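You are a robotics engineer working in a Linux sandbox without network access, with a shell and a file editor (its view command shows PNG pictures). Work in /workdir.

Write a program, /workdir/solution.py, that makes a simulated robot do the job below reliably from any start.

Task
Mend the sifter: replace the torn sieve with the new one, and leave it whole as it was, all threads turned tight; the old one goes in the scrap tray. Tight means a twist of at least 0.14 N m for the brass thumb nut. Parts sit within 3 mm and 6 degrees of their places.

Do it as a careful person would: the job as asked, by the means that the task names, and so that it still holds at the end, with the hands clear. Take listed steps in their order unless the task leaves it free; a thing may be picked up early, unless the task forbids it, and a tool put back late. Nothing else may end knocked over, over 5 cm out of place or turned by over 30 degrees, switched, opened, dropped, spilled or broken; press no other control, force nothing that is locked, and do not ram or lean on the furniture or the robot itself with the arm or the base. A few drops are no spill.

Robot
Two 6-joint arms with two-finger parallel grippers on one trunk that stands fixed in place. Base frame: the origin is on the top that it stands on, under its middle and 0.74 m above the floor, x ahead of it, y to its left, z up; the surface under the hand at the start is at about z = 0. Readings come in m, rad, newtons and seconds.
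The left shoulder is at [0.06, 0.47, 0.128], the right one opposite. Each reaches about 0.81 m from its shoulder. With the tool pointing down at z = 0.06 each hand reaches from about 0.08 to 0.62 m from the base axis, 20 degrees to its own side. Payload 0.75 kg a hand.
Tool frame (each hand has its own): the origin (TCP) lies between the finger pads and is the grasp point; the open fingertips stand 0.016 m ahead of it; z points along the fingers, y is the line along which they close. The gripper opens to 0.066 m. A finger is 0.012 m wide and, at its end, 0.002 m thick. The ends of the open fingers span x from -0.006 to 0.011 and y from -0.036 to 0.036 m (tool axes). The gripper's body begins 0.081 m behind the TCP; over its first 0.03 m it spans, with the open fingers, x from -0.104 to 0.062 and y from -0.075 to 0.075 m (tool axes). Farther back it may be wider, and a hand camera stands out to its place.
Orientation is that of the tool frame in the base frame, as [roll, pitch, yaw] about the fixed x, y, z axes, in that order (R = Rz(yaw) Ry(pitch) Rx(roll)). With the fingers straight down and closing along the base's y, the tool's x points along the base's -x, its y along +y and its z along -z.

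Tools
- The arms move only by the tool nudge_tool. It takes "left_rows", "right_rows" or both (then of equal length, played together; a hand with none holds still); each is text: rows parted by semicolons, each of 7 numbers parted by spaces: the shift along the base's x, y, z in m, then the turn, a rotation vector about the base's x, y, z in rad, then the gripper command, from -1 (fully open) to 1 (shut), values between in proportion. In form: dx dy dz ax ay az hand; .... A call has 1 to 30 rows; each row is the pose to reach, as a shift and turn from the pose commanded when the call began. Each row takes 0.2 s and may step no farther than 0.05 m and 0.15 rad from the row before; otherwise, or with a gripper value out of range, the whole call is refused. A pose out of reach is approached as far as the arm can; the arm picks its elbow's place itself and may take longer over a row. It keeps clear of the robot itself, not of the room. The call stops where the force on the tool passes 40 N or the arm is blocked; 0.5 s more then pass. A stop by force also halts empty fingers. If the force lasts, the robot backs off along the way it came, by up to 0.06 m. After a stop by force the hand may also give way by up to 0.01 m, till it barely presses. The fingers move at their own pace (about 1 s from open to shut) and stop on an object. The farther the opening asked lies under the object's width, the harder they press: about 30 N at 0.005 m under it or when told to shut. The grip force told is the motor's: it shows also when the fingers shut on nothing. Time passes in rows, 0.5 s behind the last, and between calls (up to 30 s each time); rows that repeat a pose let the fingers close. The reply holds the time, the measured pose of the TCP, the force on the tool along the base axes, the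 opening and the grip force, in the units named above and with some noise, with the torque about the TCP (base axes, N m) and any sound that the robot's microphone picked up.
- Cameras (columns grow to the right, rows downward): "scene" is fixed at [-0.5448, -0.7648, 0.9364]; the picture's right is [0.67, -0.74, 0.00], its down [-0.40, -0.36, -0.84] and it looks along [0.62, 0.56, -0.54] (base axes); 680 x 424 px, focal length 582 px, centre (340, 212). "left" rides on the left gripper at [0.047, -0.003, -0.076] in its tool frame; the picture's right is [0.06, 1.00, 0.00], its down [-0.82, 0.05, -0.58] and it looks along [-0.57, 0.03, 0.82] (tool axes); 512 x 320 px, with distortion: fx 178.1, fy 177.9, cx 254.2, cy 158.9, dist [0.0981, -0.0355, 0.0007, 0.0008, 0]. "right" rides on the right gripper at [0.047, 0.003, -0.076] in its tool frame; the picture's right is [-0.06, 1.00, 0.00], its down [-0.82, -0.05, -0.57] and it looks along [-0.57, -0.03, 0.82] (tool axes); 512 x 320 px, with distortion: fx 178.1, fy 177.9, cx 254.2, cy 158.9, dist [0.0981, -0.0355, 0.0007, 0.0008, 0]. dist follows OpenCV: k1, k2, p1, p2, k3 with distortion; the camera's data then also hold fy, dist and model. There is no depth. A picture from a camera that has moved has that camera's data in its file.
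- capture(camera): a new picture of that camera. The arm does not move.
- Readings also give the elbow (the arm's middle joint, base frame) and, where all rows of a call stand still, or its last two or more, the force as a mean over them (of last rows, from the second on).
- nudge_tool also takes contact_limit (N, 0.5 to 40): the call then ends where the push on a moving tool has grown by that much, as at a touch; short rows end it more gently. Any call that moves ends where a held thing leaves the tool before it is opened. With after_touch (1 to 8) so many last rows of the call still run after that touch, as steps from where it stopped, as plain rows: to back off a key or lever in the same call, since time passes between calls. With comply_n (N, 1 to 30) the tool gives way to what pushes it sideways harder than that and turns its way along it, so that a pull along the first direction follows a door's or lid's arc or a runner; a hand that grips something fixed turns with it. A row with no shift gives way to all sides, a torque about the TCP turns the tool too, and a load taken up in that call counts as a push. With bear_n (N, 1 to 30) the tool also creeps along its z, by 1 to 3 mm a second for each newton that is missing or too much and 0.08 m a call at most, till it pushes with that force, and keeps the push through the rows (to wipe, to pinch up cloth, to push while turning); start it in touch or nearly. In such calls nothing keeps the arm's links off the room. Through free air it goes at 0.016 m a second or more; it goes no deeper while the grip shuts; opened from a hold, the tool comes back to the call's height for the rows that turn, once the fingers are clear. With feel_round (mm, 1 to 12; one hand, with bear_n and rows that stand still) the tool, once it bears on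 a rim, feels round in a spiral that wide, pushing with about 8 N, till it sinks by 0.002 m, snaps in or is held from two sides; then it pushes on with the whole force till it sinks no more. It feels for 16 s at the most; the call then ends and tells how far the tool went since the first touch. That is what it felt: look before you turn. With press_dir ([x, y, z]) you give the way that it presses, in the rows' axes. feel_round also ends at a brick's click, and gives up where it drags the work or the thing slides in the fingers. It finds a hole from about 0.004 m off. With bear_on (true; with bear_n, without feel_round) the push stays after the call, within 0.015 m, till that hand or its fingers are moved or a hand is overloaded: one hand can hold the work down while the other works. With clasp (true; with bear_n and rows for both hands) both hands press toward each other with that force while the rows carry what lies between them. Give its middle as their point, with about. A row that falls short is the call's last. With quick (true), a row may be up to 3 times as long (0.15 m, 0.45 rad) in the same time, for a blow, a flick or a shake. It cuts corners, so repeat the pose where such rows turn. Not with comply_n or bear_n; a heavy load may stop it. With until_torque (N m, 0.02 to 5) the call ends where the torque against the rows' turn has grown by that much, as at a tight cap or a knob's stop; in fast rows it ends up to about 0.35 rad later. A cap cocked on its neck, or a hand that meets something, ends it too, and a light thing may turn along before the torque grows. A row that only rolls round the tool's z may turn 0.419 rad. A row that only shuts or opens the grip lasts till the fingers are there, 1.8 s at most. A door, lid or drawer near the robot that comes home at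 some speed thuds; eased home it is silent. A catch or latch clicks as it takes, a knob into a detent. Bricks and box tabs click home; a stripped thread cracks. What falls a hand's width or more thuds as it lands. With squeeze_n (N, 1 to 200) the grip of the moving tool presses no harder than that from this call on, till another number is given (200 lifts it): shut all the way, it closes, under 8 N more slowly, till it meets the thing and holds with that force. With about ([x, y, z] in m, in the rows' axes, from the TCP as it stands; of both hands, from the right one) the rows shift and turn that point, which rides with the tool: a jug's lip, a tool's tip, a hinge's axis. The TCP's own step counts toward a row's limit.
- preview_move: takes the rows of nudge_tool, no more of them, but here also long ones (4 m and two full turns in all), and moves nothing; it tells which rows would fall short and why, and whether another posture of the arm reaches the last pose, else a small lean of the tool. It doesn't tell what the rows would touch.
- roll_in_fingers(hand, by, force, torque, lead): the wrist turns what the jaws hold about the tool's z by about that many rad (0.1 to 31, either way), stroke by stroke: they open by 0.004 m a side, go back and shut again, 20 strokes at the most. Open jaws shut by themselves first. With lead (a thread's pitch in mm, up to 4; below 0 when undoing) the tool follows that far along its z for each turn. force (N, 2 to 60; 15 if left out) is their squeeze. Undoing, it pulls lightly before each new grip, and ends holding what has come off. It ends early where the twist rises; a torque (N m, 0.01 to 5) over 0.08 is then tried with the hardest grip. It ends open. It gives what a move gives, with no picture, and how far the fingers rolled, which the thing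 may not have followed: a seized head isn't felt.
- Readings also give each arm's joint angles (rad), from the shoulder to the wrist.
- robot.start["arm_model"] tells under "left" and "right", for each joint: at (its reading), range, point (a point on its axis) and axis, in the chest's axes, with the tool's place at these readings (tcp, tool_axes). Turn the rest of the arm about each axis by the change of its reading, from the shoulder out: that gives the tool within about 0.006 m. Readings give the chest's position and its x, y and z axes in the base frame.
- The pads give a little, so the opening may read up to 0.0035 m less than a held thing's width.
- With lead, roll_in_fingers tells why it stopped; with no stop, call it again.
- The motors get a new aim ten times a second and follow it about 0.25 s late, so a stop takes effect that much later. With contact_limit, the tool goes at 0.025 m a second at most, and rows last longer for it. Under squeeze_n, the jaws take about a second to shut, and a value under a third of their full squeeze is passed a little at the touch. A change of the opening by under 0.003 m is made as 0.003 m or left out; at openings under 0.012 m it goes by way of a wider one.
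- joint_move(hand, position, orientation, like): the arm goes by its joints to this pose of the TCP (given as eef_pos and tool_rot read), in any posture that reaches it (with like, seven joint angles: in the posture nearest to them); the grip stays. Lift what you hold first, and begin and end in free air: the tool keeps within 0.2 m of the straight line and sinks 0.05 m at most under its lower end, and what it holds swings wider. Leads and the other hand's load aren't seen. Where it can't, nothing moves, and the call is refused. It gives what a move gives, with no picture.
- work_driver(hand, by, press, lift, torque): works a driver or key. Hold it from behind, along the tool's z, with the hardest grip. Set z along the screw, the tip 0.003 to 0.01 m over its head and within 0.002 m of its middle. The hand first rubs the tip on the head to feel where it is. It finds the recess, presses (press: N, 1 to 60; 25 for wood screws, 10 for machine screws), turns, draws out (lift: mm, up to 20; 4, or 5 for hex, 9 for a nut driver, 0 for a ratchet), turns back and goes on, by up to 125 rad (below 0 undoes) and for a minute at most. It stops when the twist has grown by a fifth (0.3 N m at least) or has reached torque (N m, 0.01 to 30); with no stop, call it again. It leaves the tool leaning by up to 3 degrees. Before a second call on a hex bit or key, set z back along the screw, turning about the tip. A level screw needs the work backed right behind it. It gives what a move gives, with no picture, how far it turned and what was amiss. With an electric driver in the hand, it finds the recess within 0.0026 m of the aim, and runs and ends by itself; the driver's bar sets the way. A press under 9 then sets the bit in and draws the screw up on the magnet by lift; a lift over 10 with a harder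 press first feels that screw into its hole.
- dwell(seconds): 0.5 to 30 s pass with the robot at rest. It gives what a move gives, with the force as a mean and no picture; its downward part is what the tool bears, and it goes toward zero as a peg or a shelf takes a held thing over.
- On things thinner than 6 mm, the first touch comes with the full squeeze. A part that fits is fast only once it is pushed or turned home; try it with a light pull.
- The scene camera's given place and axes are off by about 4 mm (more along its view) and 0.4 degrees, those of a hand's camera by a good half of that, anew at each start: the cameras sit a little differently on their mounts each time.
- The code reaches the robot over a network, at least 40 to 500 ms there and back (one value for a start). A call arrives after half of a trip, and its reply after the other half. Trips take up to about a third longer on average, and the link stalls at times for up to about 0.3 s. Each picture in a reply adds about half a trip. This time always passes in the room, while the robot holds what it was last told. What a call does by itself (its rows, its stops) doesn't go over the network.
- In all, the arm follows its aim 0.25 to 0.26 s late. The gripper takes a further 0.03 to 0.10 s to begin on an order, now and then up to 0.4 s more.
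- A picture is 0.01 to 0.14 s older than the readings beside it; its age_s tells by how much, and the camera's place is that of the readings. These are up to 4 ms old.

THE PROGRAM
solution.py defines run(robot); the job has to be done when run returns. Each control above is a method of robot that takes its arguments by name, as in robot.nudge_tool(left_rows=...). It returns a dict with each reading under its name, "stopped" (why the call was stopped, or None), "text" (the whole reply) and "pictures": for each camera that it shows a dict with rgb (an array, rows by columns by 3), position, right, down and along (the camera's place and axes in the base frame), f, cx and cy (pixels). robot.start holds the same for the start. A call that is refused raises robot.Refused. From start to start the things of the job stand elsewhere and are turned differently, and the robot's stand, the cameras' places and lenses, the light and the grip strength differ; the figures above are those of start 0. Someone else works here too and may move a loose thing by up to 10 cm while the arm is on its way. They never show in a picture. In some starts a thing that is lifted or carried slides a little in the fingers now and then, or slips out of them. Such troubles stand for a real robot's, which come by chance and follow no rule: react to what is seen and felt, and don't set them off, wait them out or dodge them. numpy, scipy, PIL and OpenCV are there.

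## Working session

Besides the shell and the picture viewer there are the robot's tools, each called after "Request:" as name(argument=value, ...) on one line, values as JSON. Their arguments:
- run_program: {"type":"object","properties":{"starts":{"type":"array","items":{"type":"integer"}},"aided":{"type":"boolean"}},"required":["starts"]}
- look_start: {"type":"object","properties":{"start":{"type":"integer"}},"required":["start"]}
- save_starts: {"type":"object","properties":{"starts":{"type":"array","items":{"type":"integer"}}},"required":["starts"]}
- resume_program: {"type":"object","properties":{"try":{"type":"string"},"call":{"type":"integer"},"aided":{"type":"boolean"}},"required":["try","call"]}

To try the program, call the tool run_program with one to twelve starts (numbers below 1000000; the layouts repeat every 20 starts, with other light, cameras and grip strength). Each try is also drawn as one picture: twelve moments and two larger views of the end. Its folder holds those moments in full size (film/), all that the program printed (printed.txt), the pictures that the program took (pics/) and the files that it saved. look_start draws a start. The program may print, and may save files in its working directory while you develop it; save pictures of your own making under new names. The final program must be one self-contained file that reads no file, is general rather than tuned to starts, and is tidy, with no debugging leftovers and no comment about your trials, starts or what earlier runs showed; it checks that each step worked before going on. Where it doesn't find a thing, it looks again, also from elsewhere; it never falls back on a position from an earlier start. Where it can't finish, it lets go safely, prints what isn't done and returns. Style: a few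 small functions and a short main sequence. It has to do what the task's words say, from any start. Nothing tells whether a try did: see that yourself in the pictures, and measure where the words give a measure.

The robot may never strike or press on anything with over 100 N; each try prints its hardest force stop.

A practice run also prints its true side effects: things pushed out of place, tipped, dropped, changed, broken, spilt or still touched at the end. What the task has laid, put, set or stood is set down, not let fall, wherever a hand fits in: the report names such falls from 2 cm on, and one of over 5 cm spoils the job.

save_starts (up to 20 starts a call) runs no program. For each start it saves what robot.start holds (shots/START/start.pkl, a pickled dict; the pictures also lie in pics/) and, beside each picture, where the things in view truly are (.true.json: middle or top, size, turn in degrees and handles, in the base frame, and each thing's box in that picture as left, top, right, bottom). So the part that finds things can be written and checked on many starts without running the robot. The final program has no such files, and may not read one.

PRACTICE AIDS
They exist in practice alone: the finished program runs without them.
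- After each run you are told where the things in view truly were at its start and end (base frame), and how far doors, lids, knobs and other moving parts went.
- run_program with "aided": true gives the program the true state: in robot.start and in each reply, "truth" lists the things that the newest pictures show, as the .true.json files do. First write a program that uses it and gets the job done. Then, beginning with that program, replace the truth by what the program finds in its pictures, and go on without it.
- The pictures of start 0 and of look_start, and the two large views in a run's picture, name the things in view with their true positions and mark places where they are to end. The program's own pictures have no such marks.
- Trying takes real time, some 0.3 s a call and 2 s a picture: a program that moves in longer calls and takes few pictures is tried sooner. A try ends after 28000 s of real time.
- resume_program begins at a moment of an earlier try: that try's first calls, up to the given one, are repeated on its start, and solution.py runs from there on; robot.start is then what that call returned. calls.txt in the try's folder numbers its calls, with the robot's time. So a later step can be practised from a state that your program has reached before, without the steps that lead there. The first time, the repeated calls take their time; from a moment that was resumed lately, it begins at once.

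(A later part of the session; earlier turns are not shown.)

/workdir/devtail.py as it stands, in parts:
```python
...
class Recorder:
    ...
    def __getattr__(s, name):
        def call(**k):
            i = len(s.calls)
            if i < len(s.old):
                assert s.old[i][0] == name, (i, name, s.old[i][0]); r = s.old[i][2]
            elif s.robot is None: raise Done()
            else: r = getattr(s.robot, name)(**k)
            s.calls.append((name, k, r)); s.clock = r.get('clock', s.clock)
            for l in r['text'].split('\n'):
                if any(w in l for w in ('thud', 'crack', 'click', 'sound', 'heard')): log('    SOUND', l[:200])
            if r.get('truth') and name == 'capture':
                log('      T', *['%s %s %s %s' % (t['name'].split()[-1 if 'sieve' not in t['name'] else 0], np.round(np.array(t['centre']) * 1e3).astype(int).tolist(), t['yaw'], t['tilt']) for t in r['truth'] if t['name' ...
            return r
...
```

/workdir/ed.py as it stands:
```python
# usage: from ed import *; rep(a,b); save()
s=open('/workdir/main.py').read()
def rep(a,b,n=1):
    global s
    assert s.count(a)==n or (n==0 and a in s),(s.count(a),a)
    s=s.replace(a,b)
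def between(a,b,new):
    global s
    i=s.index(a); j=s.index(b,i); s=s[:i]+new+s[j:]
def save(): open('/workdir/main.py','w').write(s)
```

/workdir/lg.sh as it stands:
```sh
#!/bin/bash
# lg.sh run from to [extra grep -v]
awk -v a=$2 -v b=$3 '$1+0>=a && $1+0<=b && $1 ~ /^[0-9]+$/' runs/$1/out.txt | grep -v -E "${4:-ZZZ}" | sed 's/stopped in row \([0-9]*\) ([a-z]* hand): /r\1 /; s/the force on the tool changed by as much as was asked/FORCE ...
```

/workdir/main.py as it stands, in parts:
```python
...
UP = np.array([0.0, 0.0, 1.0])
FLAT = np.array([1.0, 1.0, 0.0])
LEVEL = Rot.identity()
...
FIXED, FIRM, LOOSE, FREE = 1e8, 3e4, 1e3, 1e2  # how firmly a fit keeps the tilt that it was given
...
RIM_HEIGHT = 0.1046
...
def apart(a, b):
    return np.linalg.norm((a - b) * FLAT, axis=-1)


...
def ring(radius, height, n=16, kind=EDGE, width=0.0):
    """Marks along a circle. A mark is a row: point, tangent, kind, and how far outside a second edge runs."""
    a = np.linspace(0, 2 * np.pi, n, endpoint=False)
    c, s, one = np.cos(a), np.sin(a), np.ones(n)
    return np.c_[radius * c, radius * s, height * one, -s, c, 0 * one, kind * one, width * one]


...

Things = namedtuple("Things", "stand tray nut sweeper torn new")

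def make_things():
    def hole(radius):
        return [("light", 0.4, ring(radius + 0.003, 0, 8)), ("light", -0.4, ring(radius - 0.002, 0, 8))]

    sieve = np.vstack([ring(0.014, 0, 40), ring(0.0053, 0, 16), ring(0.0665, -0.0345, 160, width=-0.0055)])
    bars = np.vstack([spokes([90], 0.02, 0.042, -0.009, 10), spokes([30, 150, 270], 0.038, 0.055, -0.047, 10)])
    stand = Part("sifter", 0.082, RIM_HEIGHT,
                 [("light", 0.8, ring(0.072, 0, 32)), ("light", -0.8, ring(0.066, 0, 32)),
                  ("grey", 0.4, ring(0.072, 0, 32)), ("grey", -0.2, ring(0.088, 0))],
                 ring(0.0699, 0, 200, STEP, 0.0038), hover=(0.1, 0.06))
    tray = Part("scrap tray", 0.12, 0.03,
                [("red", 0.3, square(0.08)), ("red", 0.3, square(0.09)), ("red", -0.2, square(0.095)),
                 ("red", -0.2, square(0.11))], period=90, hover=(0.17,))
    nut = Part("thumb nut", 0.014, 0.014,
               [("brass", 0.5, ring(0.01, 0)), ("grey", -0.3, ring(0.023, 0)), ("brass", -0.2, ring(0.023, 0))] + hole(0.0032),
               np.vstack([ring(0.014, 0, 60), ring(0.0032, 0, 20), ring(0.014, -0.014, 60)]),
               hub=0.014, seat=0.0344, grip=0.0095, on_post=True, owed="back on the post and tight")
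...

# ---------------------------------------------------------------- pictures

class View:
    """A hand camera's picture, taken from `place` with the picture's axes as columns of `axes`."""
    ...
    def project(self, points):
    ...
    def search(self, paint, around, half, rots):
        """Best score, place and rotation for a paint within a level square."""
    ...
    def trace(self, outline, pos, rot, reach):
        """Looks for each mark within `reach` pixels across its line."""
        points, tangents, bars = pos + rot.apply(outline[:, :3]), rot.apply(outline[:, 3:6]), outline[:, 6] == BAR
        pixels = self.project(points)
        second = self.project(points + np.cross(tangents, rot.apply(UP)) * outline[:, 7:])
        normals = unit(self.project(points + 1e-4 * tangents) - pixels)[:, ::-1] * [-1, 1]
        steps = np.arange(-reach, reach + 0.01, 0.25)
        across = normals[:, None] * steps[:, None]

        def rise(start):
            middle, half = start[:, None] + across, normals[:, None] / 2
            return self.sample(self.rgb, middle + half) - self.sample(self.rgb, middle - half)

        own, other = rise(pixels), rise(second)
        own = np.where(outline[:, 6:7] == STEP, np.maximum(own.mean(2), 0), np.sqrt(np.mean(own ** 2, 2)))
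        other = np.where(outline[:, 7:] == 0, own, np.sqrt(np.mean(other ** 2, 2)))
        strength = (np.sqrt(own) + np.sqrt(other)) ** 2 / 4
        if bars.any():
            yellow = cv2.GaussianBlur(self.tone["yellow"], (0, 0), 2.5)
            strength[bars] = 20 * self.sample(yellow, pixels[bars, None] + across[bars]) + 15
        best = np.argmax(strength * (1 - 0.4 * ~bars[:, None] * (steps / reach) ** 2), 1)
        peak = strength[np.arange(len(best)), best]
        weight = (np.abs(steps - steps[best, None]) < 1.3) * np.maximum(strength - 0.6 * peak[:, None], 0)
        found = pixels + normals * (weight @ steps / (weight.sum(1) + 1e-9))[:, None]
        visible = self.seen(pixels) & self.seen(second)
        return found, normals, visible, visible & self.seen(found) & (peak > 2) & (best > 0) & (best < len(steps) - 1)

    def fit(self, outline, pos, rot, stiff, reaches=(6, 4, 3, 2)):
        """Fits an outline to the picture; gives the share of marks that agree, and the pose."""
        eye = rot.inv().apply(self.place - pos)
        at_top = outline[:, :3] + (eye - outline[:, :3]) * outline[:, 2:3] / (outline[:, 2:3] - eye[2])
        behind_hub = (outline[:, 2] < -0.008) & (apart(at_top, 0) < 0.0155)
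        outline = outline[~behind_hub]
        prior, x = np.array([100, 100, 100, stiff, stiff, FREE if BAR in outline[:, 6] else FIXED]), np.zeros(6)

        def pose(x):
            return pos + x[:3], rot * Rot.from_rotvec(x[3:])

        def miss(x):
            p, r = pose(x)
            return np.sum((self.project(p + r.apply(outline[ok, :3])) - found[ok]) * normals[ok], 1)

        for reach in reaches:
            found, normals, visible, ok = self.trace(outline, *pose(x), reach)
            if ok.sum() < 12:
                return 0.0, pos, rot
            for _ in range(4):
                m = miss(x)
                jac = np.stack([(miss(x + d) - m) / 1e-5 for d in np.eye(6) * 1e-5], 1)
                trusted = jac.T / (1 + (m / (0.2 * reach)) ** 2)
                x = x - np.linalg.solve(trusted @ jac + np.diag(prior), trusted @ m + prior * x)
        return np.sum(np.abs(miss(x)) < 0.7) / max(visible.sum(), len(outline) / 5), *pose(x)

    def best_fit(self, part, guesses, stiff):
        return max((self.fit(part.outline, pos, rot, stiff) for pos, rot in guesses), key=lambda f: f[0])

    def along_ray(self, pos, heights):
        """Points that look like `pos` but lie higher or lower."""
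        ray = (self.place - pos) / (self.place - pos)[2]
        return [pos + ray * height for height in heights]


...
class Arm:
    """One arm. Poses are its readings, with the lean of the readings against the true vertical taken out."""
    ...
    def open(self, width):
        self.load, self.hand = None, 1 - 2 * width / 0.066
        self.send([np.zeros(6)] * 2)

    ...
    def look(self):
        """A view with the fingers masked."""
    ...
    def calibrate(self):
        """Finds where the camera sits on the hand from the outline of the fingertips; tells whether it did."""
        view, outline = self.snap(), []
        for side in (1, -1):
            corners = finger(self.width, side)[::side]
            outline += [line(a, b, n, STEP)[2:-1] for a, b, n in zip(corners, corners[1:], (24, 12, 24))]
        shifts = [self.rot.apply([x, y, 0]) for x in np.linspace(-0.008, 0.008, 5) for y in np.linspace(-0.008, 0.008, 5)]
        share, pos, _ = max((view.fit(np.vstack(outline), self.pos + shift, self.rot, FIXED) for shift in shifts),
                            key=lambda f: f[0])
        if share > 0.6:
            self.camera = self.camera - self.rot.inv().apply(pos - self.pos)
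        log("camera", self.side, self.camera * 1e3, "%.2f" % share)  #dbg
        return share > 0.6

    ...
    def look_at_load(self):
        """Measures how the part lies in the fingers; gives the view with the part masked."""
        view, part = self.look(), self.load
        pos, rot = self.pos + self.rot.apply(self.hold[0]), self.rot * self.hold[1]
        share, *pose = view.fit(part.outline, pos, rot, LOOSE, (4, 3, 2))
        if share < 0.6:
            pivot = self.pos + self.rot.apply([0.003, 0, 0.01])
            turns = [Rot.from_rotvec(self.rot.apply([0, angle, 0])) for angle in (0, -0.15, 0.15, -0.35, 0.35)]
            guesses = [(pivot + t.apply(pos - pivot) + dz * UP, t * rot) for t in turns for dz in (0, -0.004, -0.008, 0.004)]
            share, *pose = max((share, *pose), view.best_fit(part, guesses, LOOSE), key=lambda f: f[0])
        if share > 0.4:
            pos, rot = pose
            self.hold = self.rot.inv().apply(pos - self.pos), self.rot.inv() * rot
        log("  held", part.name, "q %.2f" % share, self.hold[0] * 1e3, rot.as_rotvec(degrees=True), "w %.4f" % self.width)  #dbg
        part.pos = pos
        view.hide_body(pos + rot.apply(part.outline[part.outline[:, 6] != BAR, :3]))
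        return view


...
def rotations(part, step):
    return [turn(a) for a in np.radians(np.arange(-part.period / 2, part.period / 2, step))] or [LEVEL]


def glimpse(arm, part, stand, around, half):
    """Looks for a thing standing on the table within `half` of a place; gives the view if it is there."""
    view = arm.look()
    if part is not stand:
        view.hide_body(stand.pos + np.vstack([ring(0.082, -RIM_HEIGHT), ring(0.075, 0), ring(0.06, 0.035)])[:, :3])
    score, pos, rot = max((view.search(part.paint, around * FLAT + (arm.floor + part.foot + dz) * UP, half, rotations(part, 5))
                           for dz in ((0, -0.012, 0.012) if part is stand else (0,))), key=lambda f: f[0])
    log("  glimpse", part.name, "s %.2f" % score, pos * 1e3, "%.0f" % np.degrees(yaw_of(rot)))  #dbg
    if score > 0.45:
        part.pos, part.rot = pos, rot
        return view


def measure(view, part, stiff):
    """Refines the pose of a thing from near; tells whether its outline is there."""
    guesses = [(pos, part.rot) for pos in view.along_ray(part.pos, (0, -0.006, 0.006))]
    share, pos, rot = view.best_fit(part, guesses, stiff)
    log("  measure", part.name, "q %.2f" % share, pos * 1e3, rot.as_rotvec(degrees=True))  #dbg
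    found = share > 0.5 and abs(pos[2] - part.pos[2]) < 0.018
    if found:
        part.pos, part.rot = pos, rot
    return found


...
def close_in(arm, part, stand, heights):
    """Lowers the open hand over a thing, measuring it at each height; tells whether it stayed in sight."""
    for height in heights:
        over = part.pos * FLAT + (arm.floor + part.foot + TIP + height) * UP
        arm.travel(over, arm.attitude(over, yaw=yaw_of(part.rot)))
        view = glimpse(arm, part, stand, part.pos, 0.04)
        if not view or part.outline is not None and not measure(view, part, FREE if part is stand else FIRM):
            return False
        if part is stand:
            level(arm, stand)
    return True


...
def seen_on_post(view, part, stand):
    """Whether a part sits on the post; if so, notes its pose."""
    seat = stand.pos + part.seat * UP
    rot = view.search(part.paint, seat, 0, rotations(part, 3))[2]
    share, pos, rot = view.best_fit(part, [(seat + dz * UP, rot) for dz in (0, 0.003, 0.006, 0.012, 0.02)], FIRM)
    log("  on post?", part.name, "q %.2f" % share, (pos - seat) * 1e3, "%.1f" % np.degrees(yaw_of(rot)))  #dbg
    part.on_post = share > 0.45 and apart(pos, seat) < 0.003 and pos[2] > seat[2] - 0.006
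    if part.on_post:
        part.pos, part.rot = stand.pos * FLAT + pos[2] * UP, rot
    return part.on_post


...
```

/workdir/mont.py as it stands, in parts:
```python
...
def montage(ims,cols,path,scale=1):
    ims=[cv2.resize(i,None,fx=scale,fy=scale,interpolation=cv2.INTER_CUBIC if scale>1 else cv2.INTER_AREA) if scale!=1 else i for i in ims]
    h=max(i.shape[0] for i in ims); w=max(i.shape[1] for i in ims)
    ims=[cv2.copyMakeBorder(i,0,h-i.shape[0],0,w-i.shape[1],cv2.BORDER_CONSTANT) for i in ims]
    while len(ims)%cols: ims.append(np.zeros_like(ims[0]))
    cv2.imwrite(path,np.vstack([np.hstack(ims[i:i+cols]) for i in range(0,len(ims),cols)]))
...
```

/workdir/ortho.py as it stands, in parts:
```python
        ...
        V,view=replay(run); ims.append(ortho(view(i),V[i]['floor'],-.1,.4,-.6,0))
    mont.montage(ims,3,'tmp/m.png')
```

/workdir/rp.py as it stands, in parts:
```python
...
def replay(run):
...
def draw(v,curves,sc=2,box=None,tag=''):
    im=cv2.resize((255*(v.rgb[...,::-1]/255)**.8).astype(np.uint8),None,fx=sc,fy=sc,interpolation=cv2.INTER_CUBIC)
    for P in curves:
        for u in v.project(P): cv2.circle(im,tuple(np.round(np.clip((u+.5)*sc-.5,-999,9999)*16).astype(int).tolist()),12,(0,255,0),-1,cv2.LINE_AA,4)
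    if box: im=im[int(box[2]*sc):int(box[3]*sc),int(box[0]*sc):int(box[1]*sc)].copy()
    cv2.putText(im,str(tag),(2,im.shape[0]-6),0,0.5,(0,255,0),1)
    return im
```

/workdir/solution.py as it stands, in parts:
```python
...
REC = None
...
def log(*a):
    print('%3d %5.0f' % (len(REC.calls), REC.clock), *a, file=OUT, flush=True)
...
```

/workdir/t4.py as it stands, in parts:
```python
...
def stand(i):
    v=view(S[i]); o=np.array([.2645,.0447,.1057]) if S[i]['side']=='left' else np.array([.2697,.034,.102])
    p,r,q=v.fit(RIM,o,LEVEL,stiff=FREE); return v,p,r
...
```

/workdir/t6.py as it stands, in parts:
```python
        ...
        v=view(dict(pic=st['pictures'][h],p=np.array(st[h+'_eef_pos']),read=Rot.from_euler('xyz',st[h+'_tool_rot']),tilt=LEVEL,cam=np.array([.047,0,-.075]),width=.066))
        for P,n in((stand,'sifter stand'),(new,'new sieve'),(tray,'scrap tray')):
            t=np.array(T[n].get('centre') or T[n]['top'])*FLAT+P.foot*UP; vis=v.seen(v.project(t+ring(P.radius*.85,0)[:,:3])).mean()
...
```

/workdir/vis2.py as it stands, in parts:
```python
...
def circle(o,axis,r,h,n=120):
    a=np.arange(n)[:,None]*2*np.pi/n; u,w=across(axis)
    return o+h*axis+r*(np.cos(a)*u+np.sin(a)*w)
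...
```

```bash
cd /workdir && ./lg.sh 016_start5 250 279 "settled" | sed 's/T new.*sweeper/T sw/; s/ nut .*//' | grep -v " T sw .126"; for s in 0 1 4 5 6 9 10 13; do echo == $s; for a in left right; do grep "level $a" runs/016_start$s/out.txt | sed 's/.*\] \[//; s/ *-\?0\.[0-9 ]*\]$//' | awk '{printf "(%.1f %.1f) ",$1,$2}'; echo; done; done
```

```text
252 384 glimpse sifter s 0.98 [314.33 -4.23 109.02] 0
252 384 measure sifter q 1.00 [314.46 -5.84 108.2 ] [-0. 0.02 -0. ]
252 384 level left [314.48 -5.84 108.2 ] [1.59 -4.21 -0. ]
253 384 on post? new sieve q 0.83 [-0.3 0.26 -0.8 ] 0.0
257 394 glimpse sifter s 0.85 [312.48 -5.84 105.2 ] 0
259 396 glimpse sifter s 0.98 [310.48 -3.84 105.2 ] 0
259 396 measure sifter q 1.00 [309.84 -4.54 106.67] [-0.08 0.23 0. ]
259 396 level right [310.31 -4.38 106.65] [-2.14 -0.47 -0. ]
261 398 glimpse sifter s 0.74 [306.31 3.62 94.65] 0
261 398 measure sifter q 0.91 [306.98 -3.58 102.25] [1.23 -4.04 0. ]
261 398 level right [301.16 -5.35 102.57] [-3.37 3.57 0.08]
261 398 STEP put_on sweeper
264 403 glimpse sweeper s 1.16 [102.97 -301.84 51.97] 0
266 407 glimpse sweeper s 1.35 [110.97 -299.84 51.97] 0
266 407 measure sweeper q 0.88 [110.93 -300.29 51.44] [-0.04 0.03 3.12]
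268 409 glimpse sweeper s 1.34 [114.93 -298.29 51.97] 0
268 409 measure sweeper q 0.87 [114.5 -299.27 52.68] [0.01 0.06 2.77]
268 409 pick sweeper right [114.41 -297.38 58.43]
275 418 T sw [122, -302, 34] -87.0 0
275 418 held sweeper q 0.81 [-0.04 -0.28 2.17] [-0.33 2. -0.84] w 0.0274
277 421 T sw [123, -302, 184] -88.0 2
277 421 held sweeper q 0.99 [0.13 -0.22 1.54] [-0.81 2.47 -1.2 ] w 0.0274
279 425 T sw [308, -8, 176] -94.0 6
279 425 held sweeper q 0.96 [-0.67 0.17 2.44] [-0.41 -1.62 -7.15] w 0.0269
279 425 measure sifter q 0.66 [301.3 -6.31 104.83] [-0. 0. 0.]
== 0
(-0.1 1.6) (0.1 1.8) (0.1 1.5) (0.0 1.7) (0.1 1.8) (0.0 1.6) (0.2 1.6) (-0.1 1.6) (0.2 1.7) (0.2 1.8) (0.3 1.7) (0.3 1.7) 
(1.1 1.6) (0.2 1.6) (0.3 1.9) (0.3 1.6) 
== 1
(-0.6 -1.3) (-0.6 -0.7) 
(-0.8 -0.1) (-1.2 -0.4) (-0.8 -0.1) (-1.0 -0.3) (-1.3 -0.3) (-0.9 -0.1) (-1.1 -0.4) 
== 4
(0.2 0.3) (-0.0 0.3) (0.1 0.1) (0.0 0.3) (0.1 0.3) (0.1 0.2) (0.2 0.3) (-0.1 0.2) (0.0 0.3) (0.0 0.2) (-0.1 0.4) (-0.1 0.3) (-0.1 0.3) (-0.1 0.4) 
(0.4 -0.6) (0.3 -0.2) (0.4 -0.5) (0.3 -0.2) 
== 5
(1.6 -4.4) (1.6 -4.2) (1.7 -4.5) (1.6 -4.2) (1.6 -4.2) 
(-2.0 -0.4) (-2.3 -0.2) (-2.5 -0.5) (-2.2 -0.2) (-2.4 -0.3) (-2.4 -0.6) (-2.3 -0.3) (-2.3 -0.5) (-2.2 -0.2) (-2.1 -0.5) (-3.4 3.6) (-2.3 -0.4) (-2.1 7.4) 
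== 6
(-0.2 -0.7) (-0.1 -0.8) (-0.1 -0.8) (-0.3 -0.6) (-0.3 -0.8) (-0.4 -0.7) (-0.4 -0.7) 
(-1.9 -0.7) (-2.3 -0.9) (-2.1 -0.7) (-2.3 -0.8) (-2.4 -0.9) (-2.1 -0.6) (-2.3 -0.9) (-2.2 -0.6) (-2.2 -0.9) (-1.9 -1.1) (-2.1 -1.2) (-2.2 -1.2) (-2.1 -1.1) 
== 9
(-0.5 -1.1) (-0.6 -1.0) (-0.5 -1.1) (-0.5 -1.0) (-0.4 -1.0) 
(0.8 0.7) (0.3 0.8) (0.9 0.7) (0.4 0.8) (0.5 0.9) (0.9 0.8) (0.4 0.8) (0.7 0.8) (0.4 0.8) (0.7 0.7) (0.7 0.8) (0.3 0.8) (0.3 0.8) 
== 10
(-1.7 2.3) (-1.8 2.2) (-1.4 2.3) (-1.8 2.1) (-1.4 2.2) (-1.5 2.3) (-1.6 2.2) 
(1.4 0.1) (1.5 0.3) (1.6 0.3) (1.4 0.3) (1.3 0.3) (1.8 0.2) (1.4 0.3) (1.9 0.3) (1.5 0.2) (1.5 0.6) (1.5 0.6) (1.4 0.5) (1.2 0.6) 
== 13
(-0.7 2.1) (-1.3 2.1) (-0.8 2.4) (-1.3 2.0) (-1.5 2.0) (-1.5 1.9) (-1.5 1.8) (-1.4 1.9) (-1.5 1.9) (-1.4 1.8) 
(3.3 2.2) (3.3 2.2) (3.5 2.3) (3.4 2.2) (3.4 2.2) (3.5 2.2) (3.4 2.1) (3.4 2.2) (3.4 2.1) 
```

```bash
cd /workdir && cat > t9.py <<'E'
from rp import *
import main
from main import *
V,view=replay('016_start5')
T=make_things(); ims=[]
for i in (139,259,261):
    v=view(i); d=V[i]
    best=max((f for f in d['fits'] if f[0]==200),key=lambda f:f[3][0])
    print(i,[(round(f[3][0],2),(f[3][1]*1e3).round(1).tolist(),f[3][2].as_rotvec(degrees=True).round(1).tolist()) for f in d['fits'] if f[0]==200])
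    q,p,r=best[3]
    ims.append(draw(v,[p+r.apply(ring(.0699,0,60)[:,:3]),p+r.apply(ring(.0737,0,60)[:,:3])],2,(110,400,0,190),i))
mont.montage(ims,3,'tmp/m.png')
E
python3 t9.py
```

```text
Stopped: the sweeper was not found
Not done: the thumb nut is not back on the post and tight
Not done: the sweeper is not back on the new sieve
139 [(np.float64(0.95), [310.8, -5.2, 105.5], [-0.1, -0.3, -0.0]), (np.float64(0.95), [310.7, -5.2, 105.5], [-0.1, -0.3, -0.0]), (np.float64(0.95), [310.8, -5.2, 105.5], [-0.1, -0.3, -0.0])]
259 [(np.float64(1.0), [309.8, -4.5, 106.7], [-0.1, 0.2, 0.0]), (np.float64(1.0), [309.8, -4.6, 106.7], [-0.1, 0.2, 0.0]), (np.float64(1.0), [309.8, -4.5, 106.7], [-0.1, 0.2, -0.0])]
261 [(np.float64(0.64), [303.1, 4.8, 99.7], [-5.2, -7.6, 0.0]), (np.float64(0.61), [300.1, 3.1, 96.9], [-1.7, -10.1, -0.0]), (np.float64(0.91), [307.0, -3.6, 102.2], [1.2, -4.0, 0.0])]
```

View /workdir/tmp/m.png

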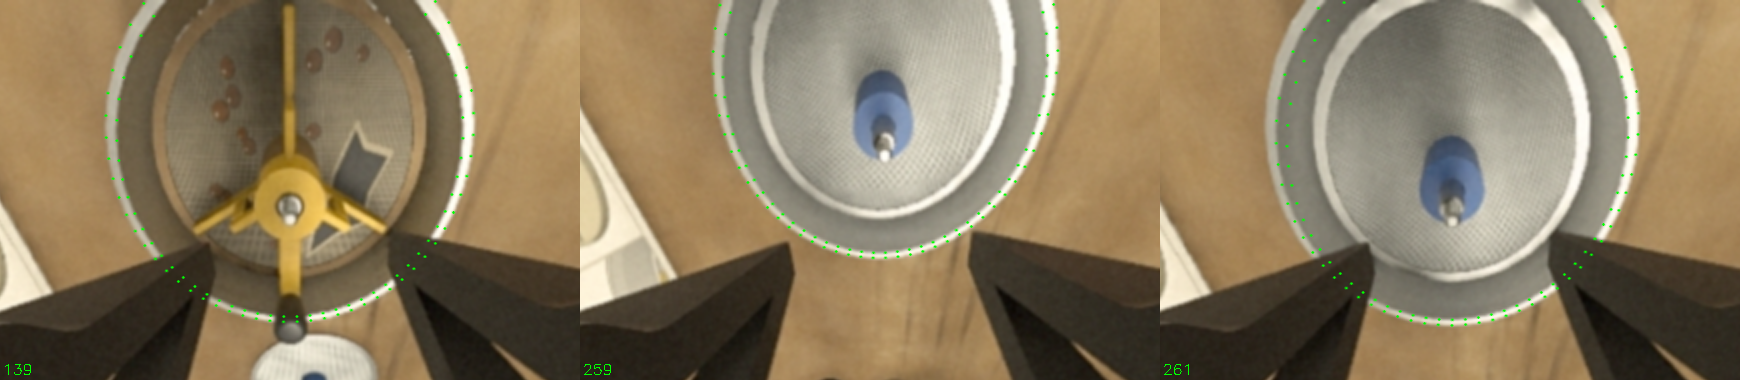

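```bash
cd /workdir && python3 - <<'E'
from ed import *
rep('''Things = namedtuple(''','''Fit = namedtuple("Fit", "merit share pos rot")  # share: the part of the marks that agree with the picture
Things = namedtuple(''')
rep('''        return found, normals, visible, visible & self.seen(found) & (peak > 2) & (best > 0) & (best < len(steps) - 1)
''','''        ok = visible & self.seen(found) & (peak > 2) & (best > 0) & (best < len(steps) - 1)
        return found, normals, peak, visible, ok
''')
rep('''"""Fits an outline to the picture; gives the share of marks that agree, and the pose."""''','''"""Fits an outline to the picture, starting from a pose."""''')
rep("found, normals, visible, ok = self.trace","found, normals, peak, visible, ok = self.trace")
rep("return 0.0, pos, rot","return Fit(0.0, 0.0, pos, rot)")
rep('''        return np.sum(np.abs(miss(x)) < 0.7) / max(visible.sum(), len(outline) / 5), *pose(x)

    def best_fit(self, part, guesses, stiff):
        return max((self.fit(part.outline, pos, rot, stiff) for pos, rot in guesses), key=lambda f: f[0])
''','''        agree = (np.abs(miss(x)) < 0.7) / max(visible.sum(), len(outline) / 5)
        return Fit(agree @ np.sqrt(peak[ok]), agree.sum(), *pose(x))

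    def best_fit(self, outline, guesses, stiff):
        return max((self.fit(outline, pos, rot, stiff) for pos, rot in guesses), key=lambda fit: fit.merit)
''')
rep('''        share, pos, _ = max((view.fit(np.vstack(outline), self.pos + shift, self.rot, FIXED) for shift in shifts),
                            key=lambda f: f[0])
''','''        _, share, pos, _ = view.best_fit(np.vstack(outline), [(self.pos + shift, self.rot) for shift in shifts], FIXED)
''')
between("        share, *pose = view.fit(part.outline, pos, rot, LOOSE, (4, 3, 2))",'        log("  held"','''        fit = view.fit(part.outline, pos, rot, LOOSE, (4, 3, 2))
        if fit.share < 0.7:
            pivot = self.pos + self.rot.apply([0.003, 0, 0.01])
            turns = [Rot.from_rotvec(self.rot.apply([0, angle, 0])) for angle in (0, -0.15, 0.15, -0.35, 0.35)]
            guesses = [(pivot + t.apply(pos - pivot) + dz * UP, t * rot) for t in turns for dz in (0, -0.004, -0.008, 0.004)]
            fit = view.best_fit(part.outline, guesses, LOOSE)
        if fit.share > 0.45:
            pos, rot = fit.pos, fit.rot
            self.hold = self.rot.inv().apply(pos - self.pos), self.rot.inv() * rot
''')
rep('"q %.2f" % share, self.hold[0]','"q %.2f" % fit.share, self.hold[0]')
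between("def measure(",'    log("  measure"','''def measure(view, part, stiff, *hints):
    """Refines the pose of a thing from near; tells whether its outline is there."""
    places = [*view.along_ray(part.pos, (0, -0.006, 0.006)), *(part.pos + ring(0.004, 0, 4)[:, :3]), *hints]
    _, share, pos, rot = view.best_fit(part.outline, [(place, part.rot) for place in places], stiff)
''')
rep('''        view = glimpse(arm, part, stand, part.pos, 0.04)
        if not view or part.outline is not None and not measure(view, part, FREE if part is stand else FIRM):
''','''        before = part.pos
        view = glimpse(arm, part, stand, before, 0.04)
        if not view or part.outline is not None and not measure(view, part, FREE if part is stand else FIRM, before):
''')
rep('''    share, pos, rot = view.best_fit(part, [(seat + dz * UP, rot) for dz in (0, 0.003, 0.006, 0.012, 0.02)], FIRM)
    log("  on post?", part.name, "q %.2f" % share,''','''    _, share, pos, rot = view.best_fit(part.outline, [(seat + dz * UP, rot) for dz in (0, 0.003, 0.006, 0.012, 0.02)], FIRM)
    score = view.search(part.paint, pos, 0, [rot])[0]
    log("  on post?", part.name, "q %.2f s %.2f" % (share, score),''')
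save()
E
cat > rp.py <<'E'
# replays a run with its own solution.py; gives views and fit inputs by call number
import importlib.util,sys,copy,cv2,numpy as np,os,pickle,mont,io,contextlib
np.set_printoptions(precision=1,suppress=True,linewidth=200,sign=' ')
def replay(run):
    import main
    cache=f'/workdir/runs/{run}/views.pkl'
    if not os.path.exists(cache):
        spec=importlib.util.spec_from_file_location('old',f'/workdir/runs/{run}/solution.py'); M=importlib.util.module_from_spec(spec); sys.modules['old']=M; spec.loader.exec_module(M)
        M.RESUME=(run,10**6); V={}; look=M.Arm.look; ms=M.measure; sp=M.seen_on_post; ll=M.Arm.look_at_load
        def lk(s):
            v=look(s); i=len(M.REC.calls); r=M.REC.calls[-1][2]
            V[i]=dict(pic=r['pictures'][s.side],truth=r.get('truth'),place=v.place,axes=v.axes,clear=v.clear.astype(bool),pos=s.pos,rot=s.rot,width=s.width,side=s.side,floor=s.floor,uses=[]); return v
        def use(kind,view,part,**k):
            V[len(M.REC.calls)]['uses'].append(dict(kind=kind,name=part.name,pos=part.pos,rot=part.rot,clear=np.packbits(view.clear>0),**k)); return V[len(M.REC.calls)]['uses'][-1]
        def measure(view,part,stiff,*h):
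            u=use('measure',view,part,stiff=stiff,hints=h); o=ms(view,part,stiff,*h); u['out']=(o,part.pos,part.rot); return o
        def seen(view,part,stand):
            u=use('post',view,part,stand=stand.pos); o=sp(view,part,stand); u['out']=(o,part.pos,part.rot); return o
        def lal(s):
            h=s.hold; v=ll(s); u=use('held',v,s.load,hold=h); u['out']=s.hold; return v
        M.Arm.look=lk; M.measure=measure; M.seen_on_post=seen; M.Arm.look_at_load=lal
        try:
            with contextlib.redirect_stdout(io.StringIO()): M.run(None,'/workdir/tmp/replay.txt')
        except M.Done: pass
        except Exception as e: print('replay ended',repr(e))
        np.set_printoptions(precision=1)
        pickle.dump(V,open(cache,'wb'))
    V=pickle.load(open(cache,'rb'))
    def view(i,u=None):
        d=V[i]; v=main.View(d['pic'],d['place'],d['axes']); v.clear=d['clear'].astype(np.float32)
        if u: v.clear=np.unpackbits(u['clear']).reshape(v.clear.shape).astype(np.float32)
        return v
    return V,view
def draw(v,curves,sc=2,box=None,tag=''):
    im=cv2.resize((255*(v.rgb[...,::-1]/255)**.8).astype(np.uint8),None,fx=sc,fy=sc,interpolation=cv2.INTER_CUBIC)
    for P in curves:
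        for u in v.project(P): cv2.circle(im,tuple(np.round(np.clip((u+.5)*sc-.5,-999,9999)*16).astype(int).tolist()),12,(0,255,0),-1,cv2.LINE_AA,4)
    if box: im=im[int(box[2]*sc):int(box[3]*sc),int(box[0]*sc):int(box[1]*sc)].copy()
    cv2.putText(im,str(tag),(2,im.shape[0]-6),0,0.5,(0,255,0),1)
    return im
E
rm runs/*/views.pkl
cat > t10.py <<'E'
# re-runs measure()/seen_on_post() of main.py on recorded views; prints differences
from rp import *
import main,time,collections
from main import *
L=[]; main.log=lambda *a:L.append(a)
stats=collections.defaultdict(list)
for run in sys.argv[1:]:
    V,view=replay(run)
    for i,d in V.items():
        for u in d['uses']:
            if u['kind']=='held': continue
            T=make_things(); P=[t for t in T if t.name==u['name']][0]; P.pos,P.rot=u['pos'],u['rot']; v=view(i,u)
            if u['kind']=='measure': o=measure(v,P,u['stiff'],*u['hints'])
            else: T.stand.pos=u['stand']; o=seen_on_post(v,P,T.stand)
            oo,op,orr=u['out']; q=L[-1][2].split()
            if oo and o: stats[u['kind'],u['name']].append([float(x) for x in q[1::2]])
            if o!=oo or o and (np.linalg.norm(P.pos-op)>.0015 or (P.rot*orr.inv()).magnitude()>.015):
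                print(run,i,u['kind'],u['name'],oo,'->',o,L[-1][2],(P.pos-op)*1e3,orr.as_rotvec(degrees=True),P.rot.as_rotvec(degrees=True))
for k,v in stats.items(): print(k,len(v),np.round(np.percentile(v,[0,5,50],axis=0).T,2).tolist())
E
time python3 t10.py 016_start{0,1,4,5,6,9,10,13} | cut -c4-170
```

```text
_start5 294 measure sifter True -> True q 0.66 [-2.3 -1.9  2.6] [-0.  0.  0.] [-0.  0.  0.]
_start5 306 measure sifter True -> True q 0.71 [-1.8  1.4 -3.2] [ 0.  0.  0.] [-0.  0.  0.]
_start5 345 measure sifter True -> True q 0.72 [-0.5 -0.4 -0.7] [-0.2 -7.8 -0. ] [ 0.8 -8.1 -0. ]
_start5 359 measure sweeper False -> True q 0.52 [-0.9 -0.5 -2. ] [  -0.   -0. -165.] [   0.    -0.  -162.4]
_start5 389 measure sweeper False -> True q 0.51 [ 1.2 -2.3 -5.7] [  -0.   -0. -165.] [   0.    -0.  -162.5]
_start13 182 measure sweeper False -> True q 0.51 [-0.1 -1.3 -2.6] [   0.    0.  170.] [  0.   -0.  170.5]
easure', 'sifter') 314 [[0.64, 0.92, 1.0]]
easure', 'new sieve') 42 [[0.85, 0.92, 0.96]]
ost', 'thumb nut') 145 [[0.69, 0.72, 0.79], [0.47, 0.56, 1.07]]
easure', 'thumb nut') 18 [[0.8, 0.8, 0.83]]
ost', 'sweeper') 13 [[0.73, 0.73, 0.83], [0.48, 0.51, 0.65]]
easure', 'sweeper') 21 [[0.51, 0.52, 0.91]]
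ost', 'torn sieve') 7 [[0.82, 0.82, 0.87], [0.23, 0.23, 0.27]]
easure', 'torn sieve') 14 [[0.67, 0.69, 0.75]]
ost', 'new sieve') 12 [[0.65, 0.68, 0.79], [-0.4, -0.4, -0.08]]
real	4m26.353s
user	4m18.761s
sys	0m6.991s
```

```bash
cd /workdir && cat > t11.py <<'E'
# stand paint variants: error of the coarse search against the fine fit, near views and far views
from rp import *
import main,time,collections
from main import *
T=make_things()
paints={'old':T.stand.paint,
 'a':[("light",0.6,ring(0.072,0,32)),("light",-0.6,ring(0.066,0,32)),("grey",0.4,ring(0.072,0,32)),("grey",-0.3,ring(0.078,0,32))],
 'b':[("light",0.8,ring(0.072,0,32)),("light",-0.8,ring(0.066,0,32)),("grey",0.4,ring(0.072,0,32)),("grey",-0.2,ring(0.078,0,32)),("grey",-0.1,ring(0.088,0,16))]}
E=collections.defaultdict(list)
for run in sys.argv[1:]:
    V,view=replay(run)
    for i,d in V.items():
        for u in d['uses']:
            if u['kind']=='measure' and u['name']=='sifter' and u['stiff']==FREE and u['out'][0]:
                v=view(i,u); g=u['out'][1]
                if u['out'][2].magnitude()>.06: continue
                for k,p in paints.items():
                    sc,pos,_=max((v.search(p,u['pos']*FLAT+(d['floor']+RIM_HEIGHT+dz)*UP,.02,[LEVEL]) for dz in (0,-.012,.012)),key=lambda f:f[0])
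                    e=np.abs(v.project(pos+ring(.072,0)[:,:3])-v.project(g+u['out'][2].apply(ring(.072,0)[:,:3]))).max()
                    E[k].append((e,sc))
for k,e in E.items(): e=np.array(e); print(k,len(e),'px err',np.percentile(e[:,0],[50,90,97,100]),'score',np.percentile(e[:,1]*10,[0,5,50]))
V,view=replay('016_start5'); u=V[345]['uses'][0]; v=view(345); _,p,r=u['out']
print(u['pos']*1e3,V[345]['floor'])
cv2.imwrite('tmp/m.png',draw(v,[p+r.apply(ring(.0699,0,60)[:,:3])],1.5,None,345))
E
time python3 t11.py 016_start{0,4,5,9,13}; grep -h "on post? .* sieve" runs/016_*/out.txt | awk '{printf "%s %s %s | ", $5,$8,$(NF-1)}'
```

```text
old 84 px err [  1.6   4.8  10.5  63.6] score [  7.3   8.1  10.4]
a 84 px err [  1.5   4.5  10.1  20.1] score [  6.8   9.   10.7]
b 84 px err [  1.6   4.7   8.1  20.1] score [  7.3   8.6  11.2]
[ 305.7    3.2   94.4] 0.0018482633926604347
torn 0.82 -2.71] | new 0.87 -1.04] | torn 0.91 ] | new 0.90 -0.91] | torn 0.83 -1.37] | new 0.65 -5.24] | new 0.71 -4.69] | new 0.74 -4.88] | new 0.75 -4.47] | new 0.72 ] | new 0.71 -4.81] | torn 0.89 -1.51] | new 0.85 -0.97] | torn 0.83 ] | new 0.83 ] | torn 0.87 -1.01] | new 0.90 -0.83] | torn 0.91 ] | new 0.87 -0.85] | 
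real	0m5.293s
user	0m4.999s
sys	0m0.279s
```

View /workdir/tmp/m.png

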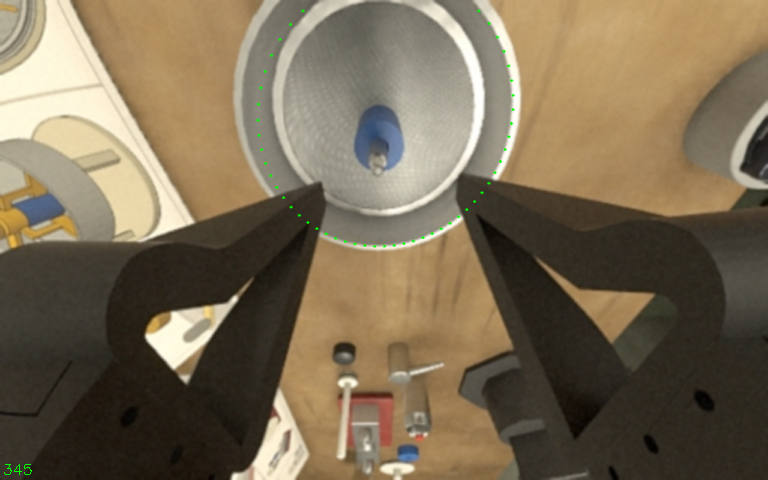

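```bash
cd /workdir && python3 - <<'E'
from ed import *
rep('''("grey", 0.4, ring(0.072, 0, 32)), ("grey", -0.2, ring(0.088, 0))],''','''("grey", 0.4, ring(0.072, 0, 32)), ("grey", -0.2, ring(0.078, 0, 32)), ("grey", -0.1, ring(0.088, 0))],''')
rep('''    score, pos, rot = max((view.search(part.paint, around * FLAT + (arm.floor + part.foot + dz) * UP, half, rotations(part, 5))
                           for dz in ((0, -0.012, 0.012) if part is stand else (0,))), key=lambda f: f[0])
''','''    floors = (0, -0.008, 0.008) if arm.tilt is LEVEL else (arm.floor,)
    score, pos, rot = max((view.search(part.paint, around * FLAT + (floor + part.foot) * UP, half, rotations(part, 5))
                           for floor in floors), key=lambda found: found[0])
''')
between("def measure(",'    log("  measure"','''def measure(view, part, stiff, *hints):
    """Refines the pose of a thing from near; tells whether its outline is there."""
    places = [*view.along_ray(part.pos, (0, -0.007, 0.007)), *hints]
    fit = view.best_fit(part.outline, [(place, part.rot) for place in places], stiff)
    again = view.best_fit(part.outline, [(fit.pos + step, part.rot) for step in ring(0.004, 0, 4)[:, :3]], stiff)
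    _, share, pos, rot = max(fit, again, key=lambda fit: fit.merit)
''')
rep("found = share > 0.5 and","found = share > 0.55 and")
rep('''    part.on_post = share > 0.45 and apart(pos, seat) < 0.003 and pos[2] > seat[2] - 0.006
''','''    part.on_post = share > 0.45 and score > 0 and apart(pos, seat) < 0.003 and pos[2] > seat[2] - 0.004
''')
rep("score = view.search(part.paint, pos, 0, [rot])[0]","score = view.search(part.paint[:1], pos, 0, [rot])[0]")
save()
E
cat > t12.py <<'E'
# convergence of glimpse+measure for the stand from perturbed camera poses
from rp import *
import main,types
from main import *
main.log=lambda *a:None
rng=np.random.default_rng(0); bad=n=0
for run in sys.argv[1:]:
    V,view=replay(run); seen=set()
    for i,d in V.items():
        for u in d['uses']:
            if u['kind']=='post' and u['out'][0]:
                P=[t for t in make_things() if t.name==u['name']][0]
                if P.name!='thumb nut' or i%5==0: print('%s:%.2f'%(P.name[:3],view(i).search(P.paint[:1],u['out'][1],0,[u['out'][2]])[0]/P.paint[0][1]),end=' ')
            if u['kind']=='measure' and u['name']=='sifter' and u['stiff']==FREE and u['out'][0]:
                first=(d['side'] not in seen); seen.add(d['side'])
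                if not first and run!='016_start5' and i%3: continue
                g,gr=u['out'][1:]
                if run=='016_start5' and i in(261,345): g,gr=np.array([.3103,-.0046,.106]),LEVEL
                for k in range(3 if first else 1):
                    v=view(i); S=make_things().stand
                    R=Rot.from_rotvec(np.r_[rng.normal(size=2)*(.04 if first else .008),0]); dz=rng.normal()*(.005 if first else .002)
                    f=lambda p:d['pos']+R.apply(p-d['pos'])+dz*UP
                    v.place=f(v.place); v.axes=R.as_matrix()@v.axes
                    arm=types.SimpleNamespace(look=lambda:v,tilt=LEVEL if first else R,floor=d['floor'])
                    before=S.pos=g+np.r_[rng.normal(size=2)*(.01 if first else .003),0]
                    ok=glimpse(arm,S,S,before,.04) and measure(v,S,FREE,before); n+=1
                    e=np.linalg.norm(S.pos-f(g)); a=np.degrees(np.arccos(min(1,S.rot.apply(UP)@(R*gr).apply(UP))))
                    if not ok or e>.001 or a>.6: bad+=1; print('\n',run,i,first,bool(ok),'%.1f mm %.1f deg'%(e*1e3,a),R.as_rotvec(degrees=True))
print(bad,n)
E
time python3 t12.py 016_start{0,1,4,5,6,9,10,13}
```

```text
thu:1.00 thu:1.00 thu:1.00 swe:1.00 
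 016_start0 151 True True 1.8 mm 1.0 deg [-2.9  3.5  0. ]

 016_start0 151 True True 1.0 mm 0.5 deg [-0.7  3.3  0. ]
tor:0.67 new:0.67 swe:1.00 thu:1.00 thu:0.98 thu:1.00 thu:1.00 thu:1.00 swe:0.99 swe:1.00 tor:0.25 new:0.64 swe:1.00 thu:1.00 thu:1.00 thu:1.00 thu:1.00 thu:1.00 thu:0.97 thu:1.00 swe:1.00 tor:-0.07 new:0.62 
 016_start5 345 False True 1.0 mm 0.2 deg [ 0.4 -0.3  0. ]
thu:0.76 thu:1.00 thu:1.00 swe:1.00 tor:0.08 new:0.64 swe:1.00 thu:1.00 thu:1.00 thu:0.95 thu:1.00 thu:1.00 swe:0.99 tor:0.63 new:0.69 swe:1.00 thu:1.00 thu:1.00 thu:1.00 thu:1.00 thu:1.00 thu:1.00 swe:1.00 tor:0.30 new:0.64 swe:1.00 thu:1.00 thu:1.00 thu:1.00 thu:1.00 thu:1.00 thu:1.00 thu:1.00 thu:0.98 swe:0.96 tor:0.30 new:-1.00 new:-1.00 new:-1.00 new:-1.00 new:-1.00 new:-1.00 3 100
real	0m19.375s
user	0m18.687s
sys	0m0.362s
```

```bash
cd /workdir && for r in 014_start3 014_start8 016_start{0,4,5,6,9,10,13}; do echo "== $r"; awk '/level left/{L=$0} /pick new sieve/{if(!p)print L; p=1} p&&/measure sifter|lowered|felt|level left/{print; if(/level/||++n>5)exit}' runs/$r/out.txt | sed 's/  */ /g; s/\[ /[/g' | cut -d' ' -f3- | cut -c1-62 | sed 's/\] \[-\?0\. .*/]/' | tr '\n' '|'; echo; done
```

```text
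== 014_start3
level left [316.8 -9.5 103.8] [-1.4 0.6 0. ]|measure sifter q 1.00 [316.1 -8.4 102.9]|measure sifter q 1.00 [317.5 -11.3 104.5]|lowered 8 [-0.8 -0. 42.8] [2.1, -5.2, 0.7]|lowered 13 [-0.7 0.2 1.4] [2.8, -3.9, 1.3]|measure sifter q 1.00 [316.9 -9.8 103.5]|level left [316.9 -9.8 103.5] [-1.3 0.6 0. ]|
== 014_start8
level left [264.5 44.2 105.7] [0.6 -3.8 -0. ]|measure sifter q 1.00 [267.3 44.3 106.3]|measure sifter q 1.00 [265.3 45.5 105.3]|lowered 8 [-2.8 1.8 60.3] [-0.4, 1.1, -2.7]|lowered 13 [-2. -0.8 4.6] [1.3, -2.4, 1.6]|felt clock: 415.1|lowered 8 [-2.3 -1.9 -2.9] [-1.7, -2.4, 6.5]|
== 016_start0
level left [315.03 86.42 105.59] [0.18 1.67 0. ]|measure sifter q 1.00 [314.91 87.19 104.27]|measure sifter q 0.96 [314.96 84.44 107.04]|lowered 8 short -0.8 [0.1, -1.1, 1.3]|measure sifter q 0.98 [315.01 86.4 105.58] [-0.05 -0.09 0. ]|level left [314.9 86.47 105.59] [0.22 1.75 0. ]|
== 016_start4
level left [314.42 38.19 100.85] [0.01 0.28 -0. ]|measure sifter q 1.00 [316.57 40.77 101.25]|measure sifter q 0.00 [316.57 40.77 101.25]|lowered 8 short 39.4 [-3.0, 4.0, -1.7]|lowered 13 short 40.9 [-2.6, 3.6, -2.3]|felt 0.049, 1.881, 0.911]|lowered 8 short 38.2 [-0.6, 0.7, -1.1]|
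== 016_start5
level left [314.87 -5.52 109.02] [1.59 -4.19 -0. ]|measure sifter q 1.00 [318.51 -8.51 108.75]|measure sifter q 1.00 [314.16 0.04 107.82]|lowered 8 short 60.8 [-3.2, 2.5, -3.2]|lowered 13 short 3.4 [0.2, -2.6, 2.1]|felt 17, 1.847, 0.89]|lowered 8 short -0.7 [1.4, -7.0, -2.6]|
== 016_start6
level left [264.33 -10.17 102.1 ] [-0.27 -0.64 0. ]|measure sifter q 1.00 [265.26 -10.16 102.29]|measure sifter q 0.34 [222.12 -0.62 155.26]|lowered 8 short 67.0 [-2.5, 6.6, -2.9]|lowered 13 short 57.8 [-2.1, 2.5, 0.3]|felt 3.316]|lowered 8 short 41.4 [-2.4, 4.6, -2.0]|
== 016_start9
level left [266.9 -7.36 105.48] [-0.45 -1.03 -0. ]|measure sifter q 1.00 [267.41 -7.49 104.98]|measure sifter q 1.00 [265.76 -6.22 105.61]|lowered 8 short 60.6 [-1.7, 2.1, -3.6]|lowered 13 short 60.4 [-0.1, 1.0, -4.3]|felt ol went since the first touch: [0.0011, -0.0031, -0.061]|lowered 8 short -1.0 [2.0, -4.0, 3.7]|
== 016_start10
level left [316.78 -10.93 101.61] [-1.81 2.12 -0.01]|measure sifter q 1.00 [314.4 -8.01 100.87]|measure sifter q 0.00 [314.4 -8.01 100.87]|lowered 8 short 38.0 [-0.7, 1.9, -1.5]|lowered 13 short 37.7 [-0.2, 1.1, 1.2]|felt 61, 1.885, 0.913]|lowered 8 short 34.0 [-1.2, 1.7, -0.1]|
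== 016_start13
level left [316.9 -59.37 103.28] [-1.34 2. -0.01]|measure sifter q 1.00 [316.32 -55.29 102.22]|measure sifter q 0.26 [357.2 -0.55 182.49]|measure sifter q 1.00 [294.32 -52.31 103.71] [0.12 -0.04 -0. ]|level left [294.27 -52.47 103.72] [-1.46 2.04 -0.01]|
```

```bash
cd /workdir && cat > t13.py <<'E'
# held part: estimate against truth, relative to the stand as last measured with the open hand
from rp import *
from main import *
N={'thumb nut':'brass thumb nut','sweeper':'yellow sweeper','new sieve':'new sieve','torn sieve':'torn sieve'}
want=sys.argv[1]
for run in sys.argv[2:]:
    V,view=replay(run); S=None; k=0
    for i,d in V.items():
        tr={t['name']:t for t in d['truth'] if 'centre' in t}
        for u in d['uses']:
            if u['kind']=='measure' and u['name']=='sifter' and u['out'][0] and (u['stiff']==FREE or want!='new sieve'): S=u['out'][1]; St=np.array(tr['sifter stand']['centre']); St[2]=RIM_HEIGHT
        for u in d['uses']:
            if u['kind']=='held' and u['name']==want and N[want] in tr:
                p=d['pos']+d['rot'].apply(u['out'][0]); r=d['rot']*u['out'][1]; t=tr[N[want]]
                off={'new sieve':[0,0,-.02],'torn sieve':[0,0,-.02],'thumb nut':[0,0,-.007],'sweeper':[0,.002,-.02]}[want]
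                c=p+r.apply(off); k+=1
                if k<9: print(run[4:],i,'true-stand',(np.array(t['centre'])-St)*1e3,'err',((np.array(t['centre'])-St)-(c-S))*1e3,'tilt',t['tilt'],r.as_rotvec(degrees=True)[:2],'lean %.0f'%np.degrees(np.arccos(-d['rot'].apply(UP)[2])))
E
python3 t13.py "new sieve" 016_start{0,5,9} | sed 's/  */ /g'
```

```text
start0 212 true-stand [-74. 215. -84.6] err [-0.1 -0.1 1. ] tilt 0 [ 0.3 0.1] lean 0
start0 214 true-stand [-77. 213. 65.4] err [-1.6 -2.4 0.3] tilt 1 [-0. 0.4] lean 0
start0 216 true-stand [ 73. 0. 55.4] err [ 0.6 -1. 0.5] tilt 1 [ 0.7 0.4] lean 1
start0 218 true-stand [-71. 0. 68.4] err [-0.2 0.6 -0.1] tilt 0 [-0.1 -0.2] lean 1
start0 226 true-stand [ 0. 0. 58.4] err [ 0.5 -0.2 0.3] tilt 1 [ 0.3 0.5] lean 0
start0 228 true-stand [ 1. 0. -20.6] err [ 1.1 0.8 0.7] tilt 0 [ 0.3 0. ] lean 1
start5 218 true-stand [-27. 236. -84.6] err [ 0.4 3.4 2.7] tilt 0 [-0.2 -1.2] lean 9
start5 231 true-stand [-32. 240. -84.6] err [ 0.3 4.3 2.7] tilt 0 [-0.2 -1.3] lean 9
start5 233 true-stand [-28. 239. 68.4] err [ 3.2 4.1 3.6] tilt 1 [-0.2 0.7] lean 8
start5 235 true-stand [ 68. 10. 66.4] err [-0.2 0.8 0.5] tilt 0 [ 0.2 -0.9] lean 8
start5 237 true-stand [-67. -4. 56.4] err [ 0.8 0.5 2.1] tilt 1 [ 1.1 0.3] lean 7
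start5 241 true-stand [ 2. 2. 59.4] err [ 1.5 0.8 1.5] tilt 0 [-0. -0.1] lean 8
start5 243 true-stand [-1. 3. 41.4] err [ 1.1 1.2 1.9] tilt 1 [-0.5 0.2] lean 9
start5 245 true-stand [ 0. 0. -16.6] err [ 0.4 0.8 1.4] tilt 1 [-0.3 -0. ] lean 9
start9 231 true-stand [-37. 220. -84.6] err [ 1.7 0.9 1.6] tilt 0 [ 0. -0.3] lean 3
start9 233 true-stand [-34. 219. 67.4] err [ 1.5 0.8 2.1] tilt 0 [-0.1 -0.7] lean 3
start9 235 true-stand [ 73. 2. 57.4] err [ 0.8 0.9 1.5] tilt 1 [ 0.5 0. ] lean 2
start9 237 true-stand [ 37. 33. 67.4] err [ 0.2 0.4 0.6] tilt 3 [ 1.5 -2.8] lean 4
start9 246 true-stand [ 0. 0. 62.4] err [ 0.1 0.1 0.8] tilt 1 [-0.3 0.2] lean 4
start9 248 true-stand [-2. 3. 40.4] err [ 0.5 -0.1 0.6] tilt 0 [-0.1 0.1] lean 4
start9 250 true-stand [-3. 3. 40.4] err [ 0.1 -0.3 0.8] tilt 0 [-0.3 0. ] lean 4
start9 253 true-stand [ -1. 0. -20.6] err [ 0.6 0.5 1.1] tilt 0 [ 0.5 0. ] lean 4
```

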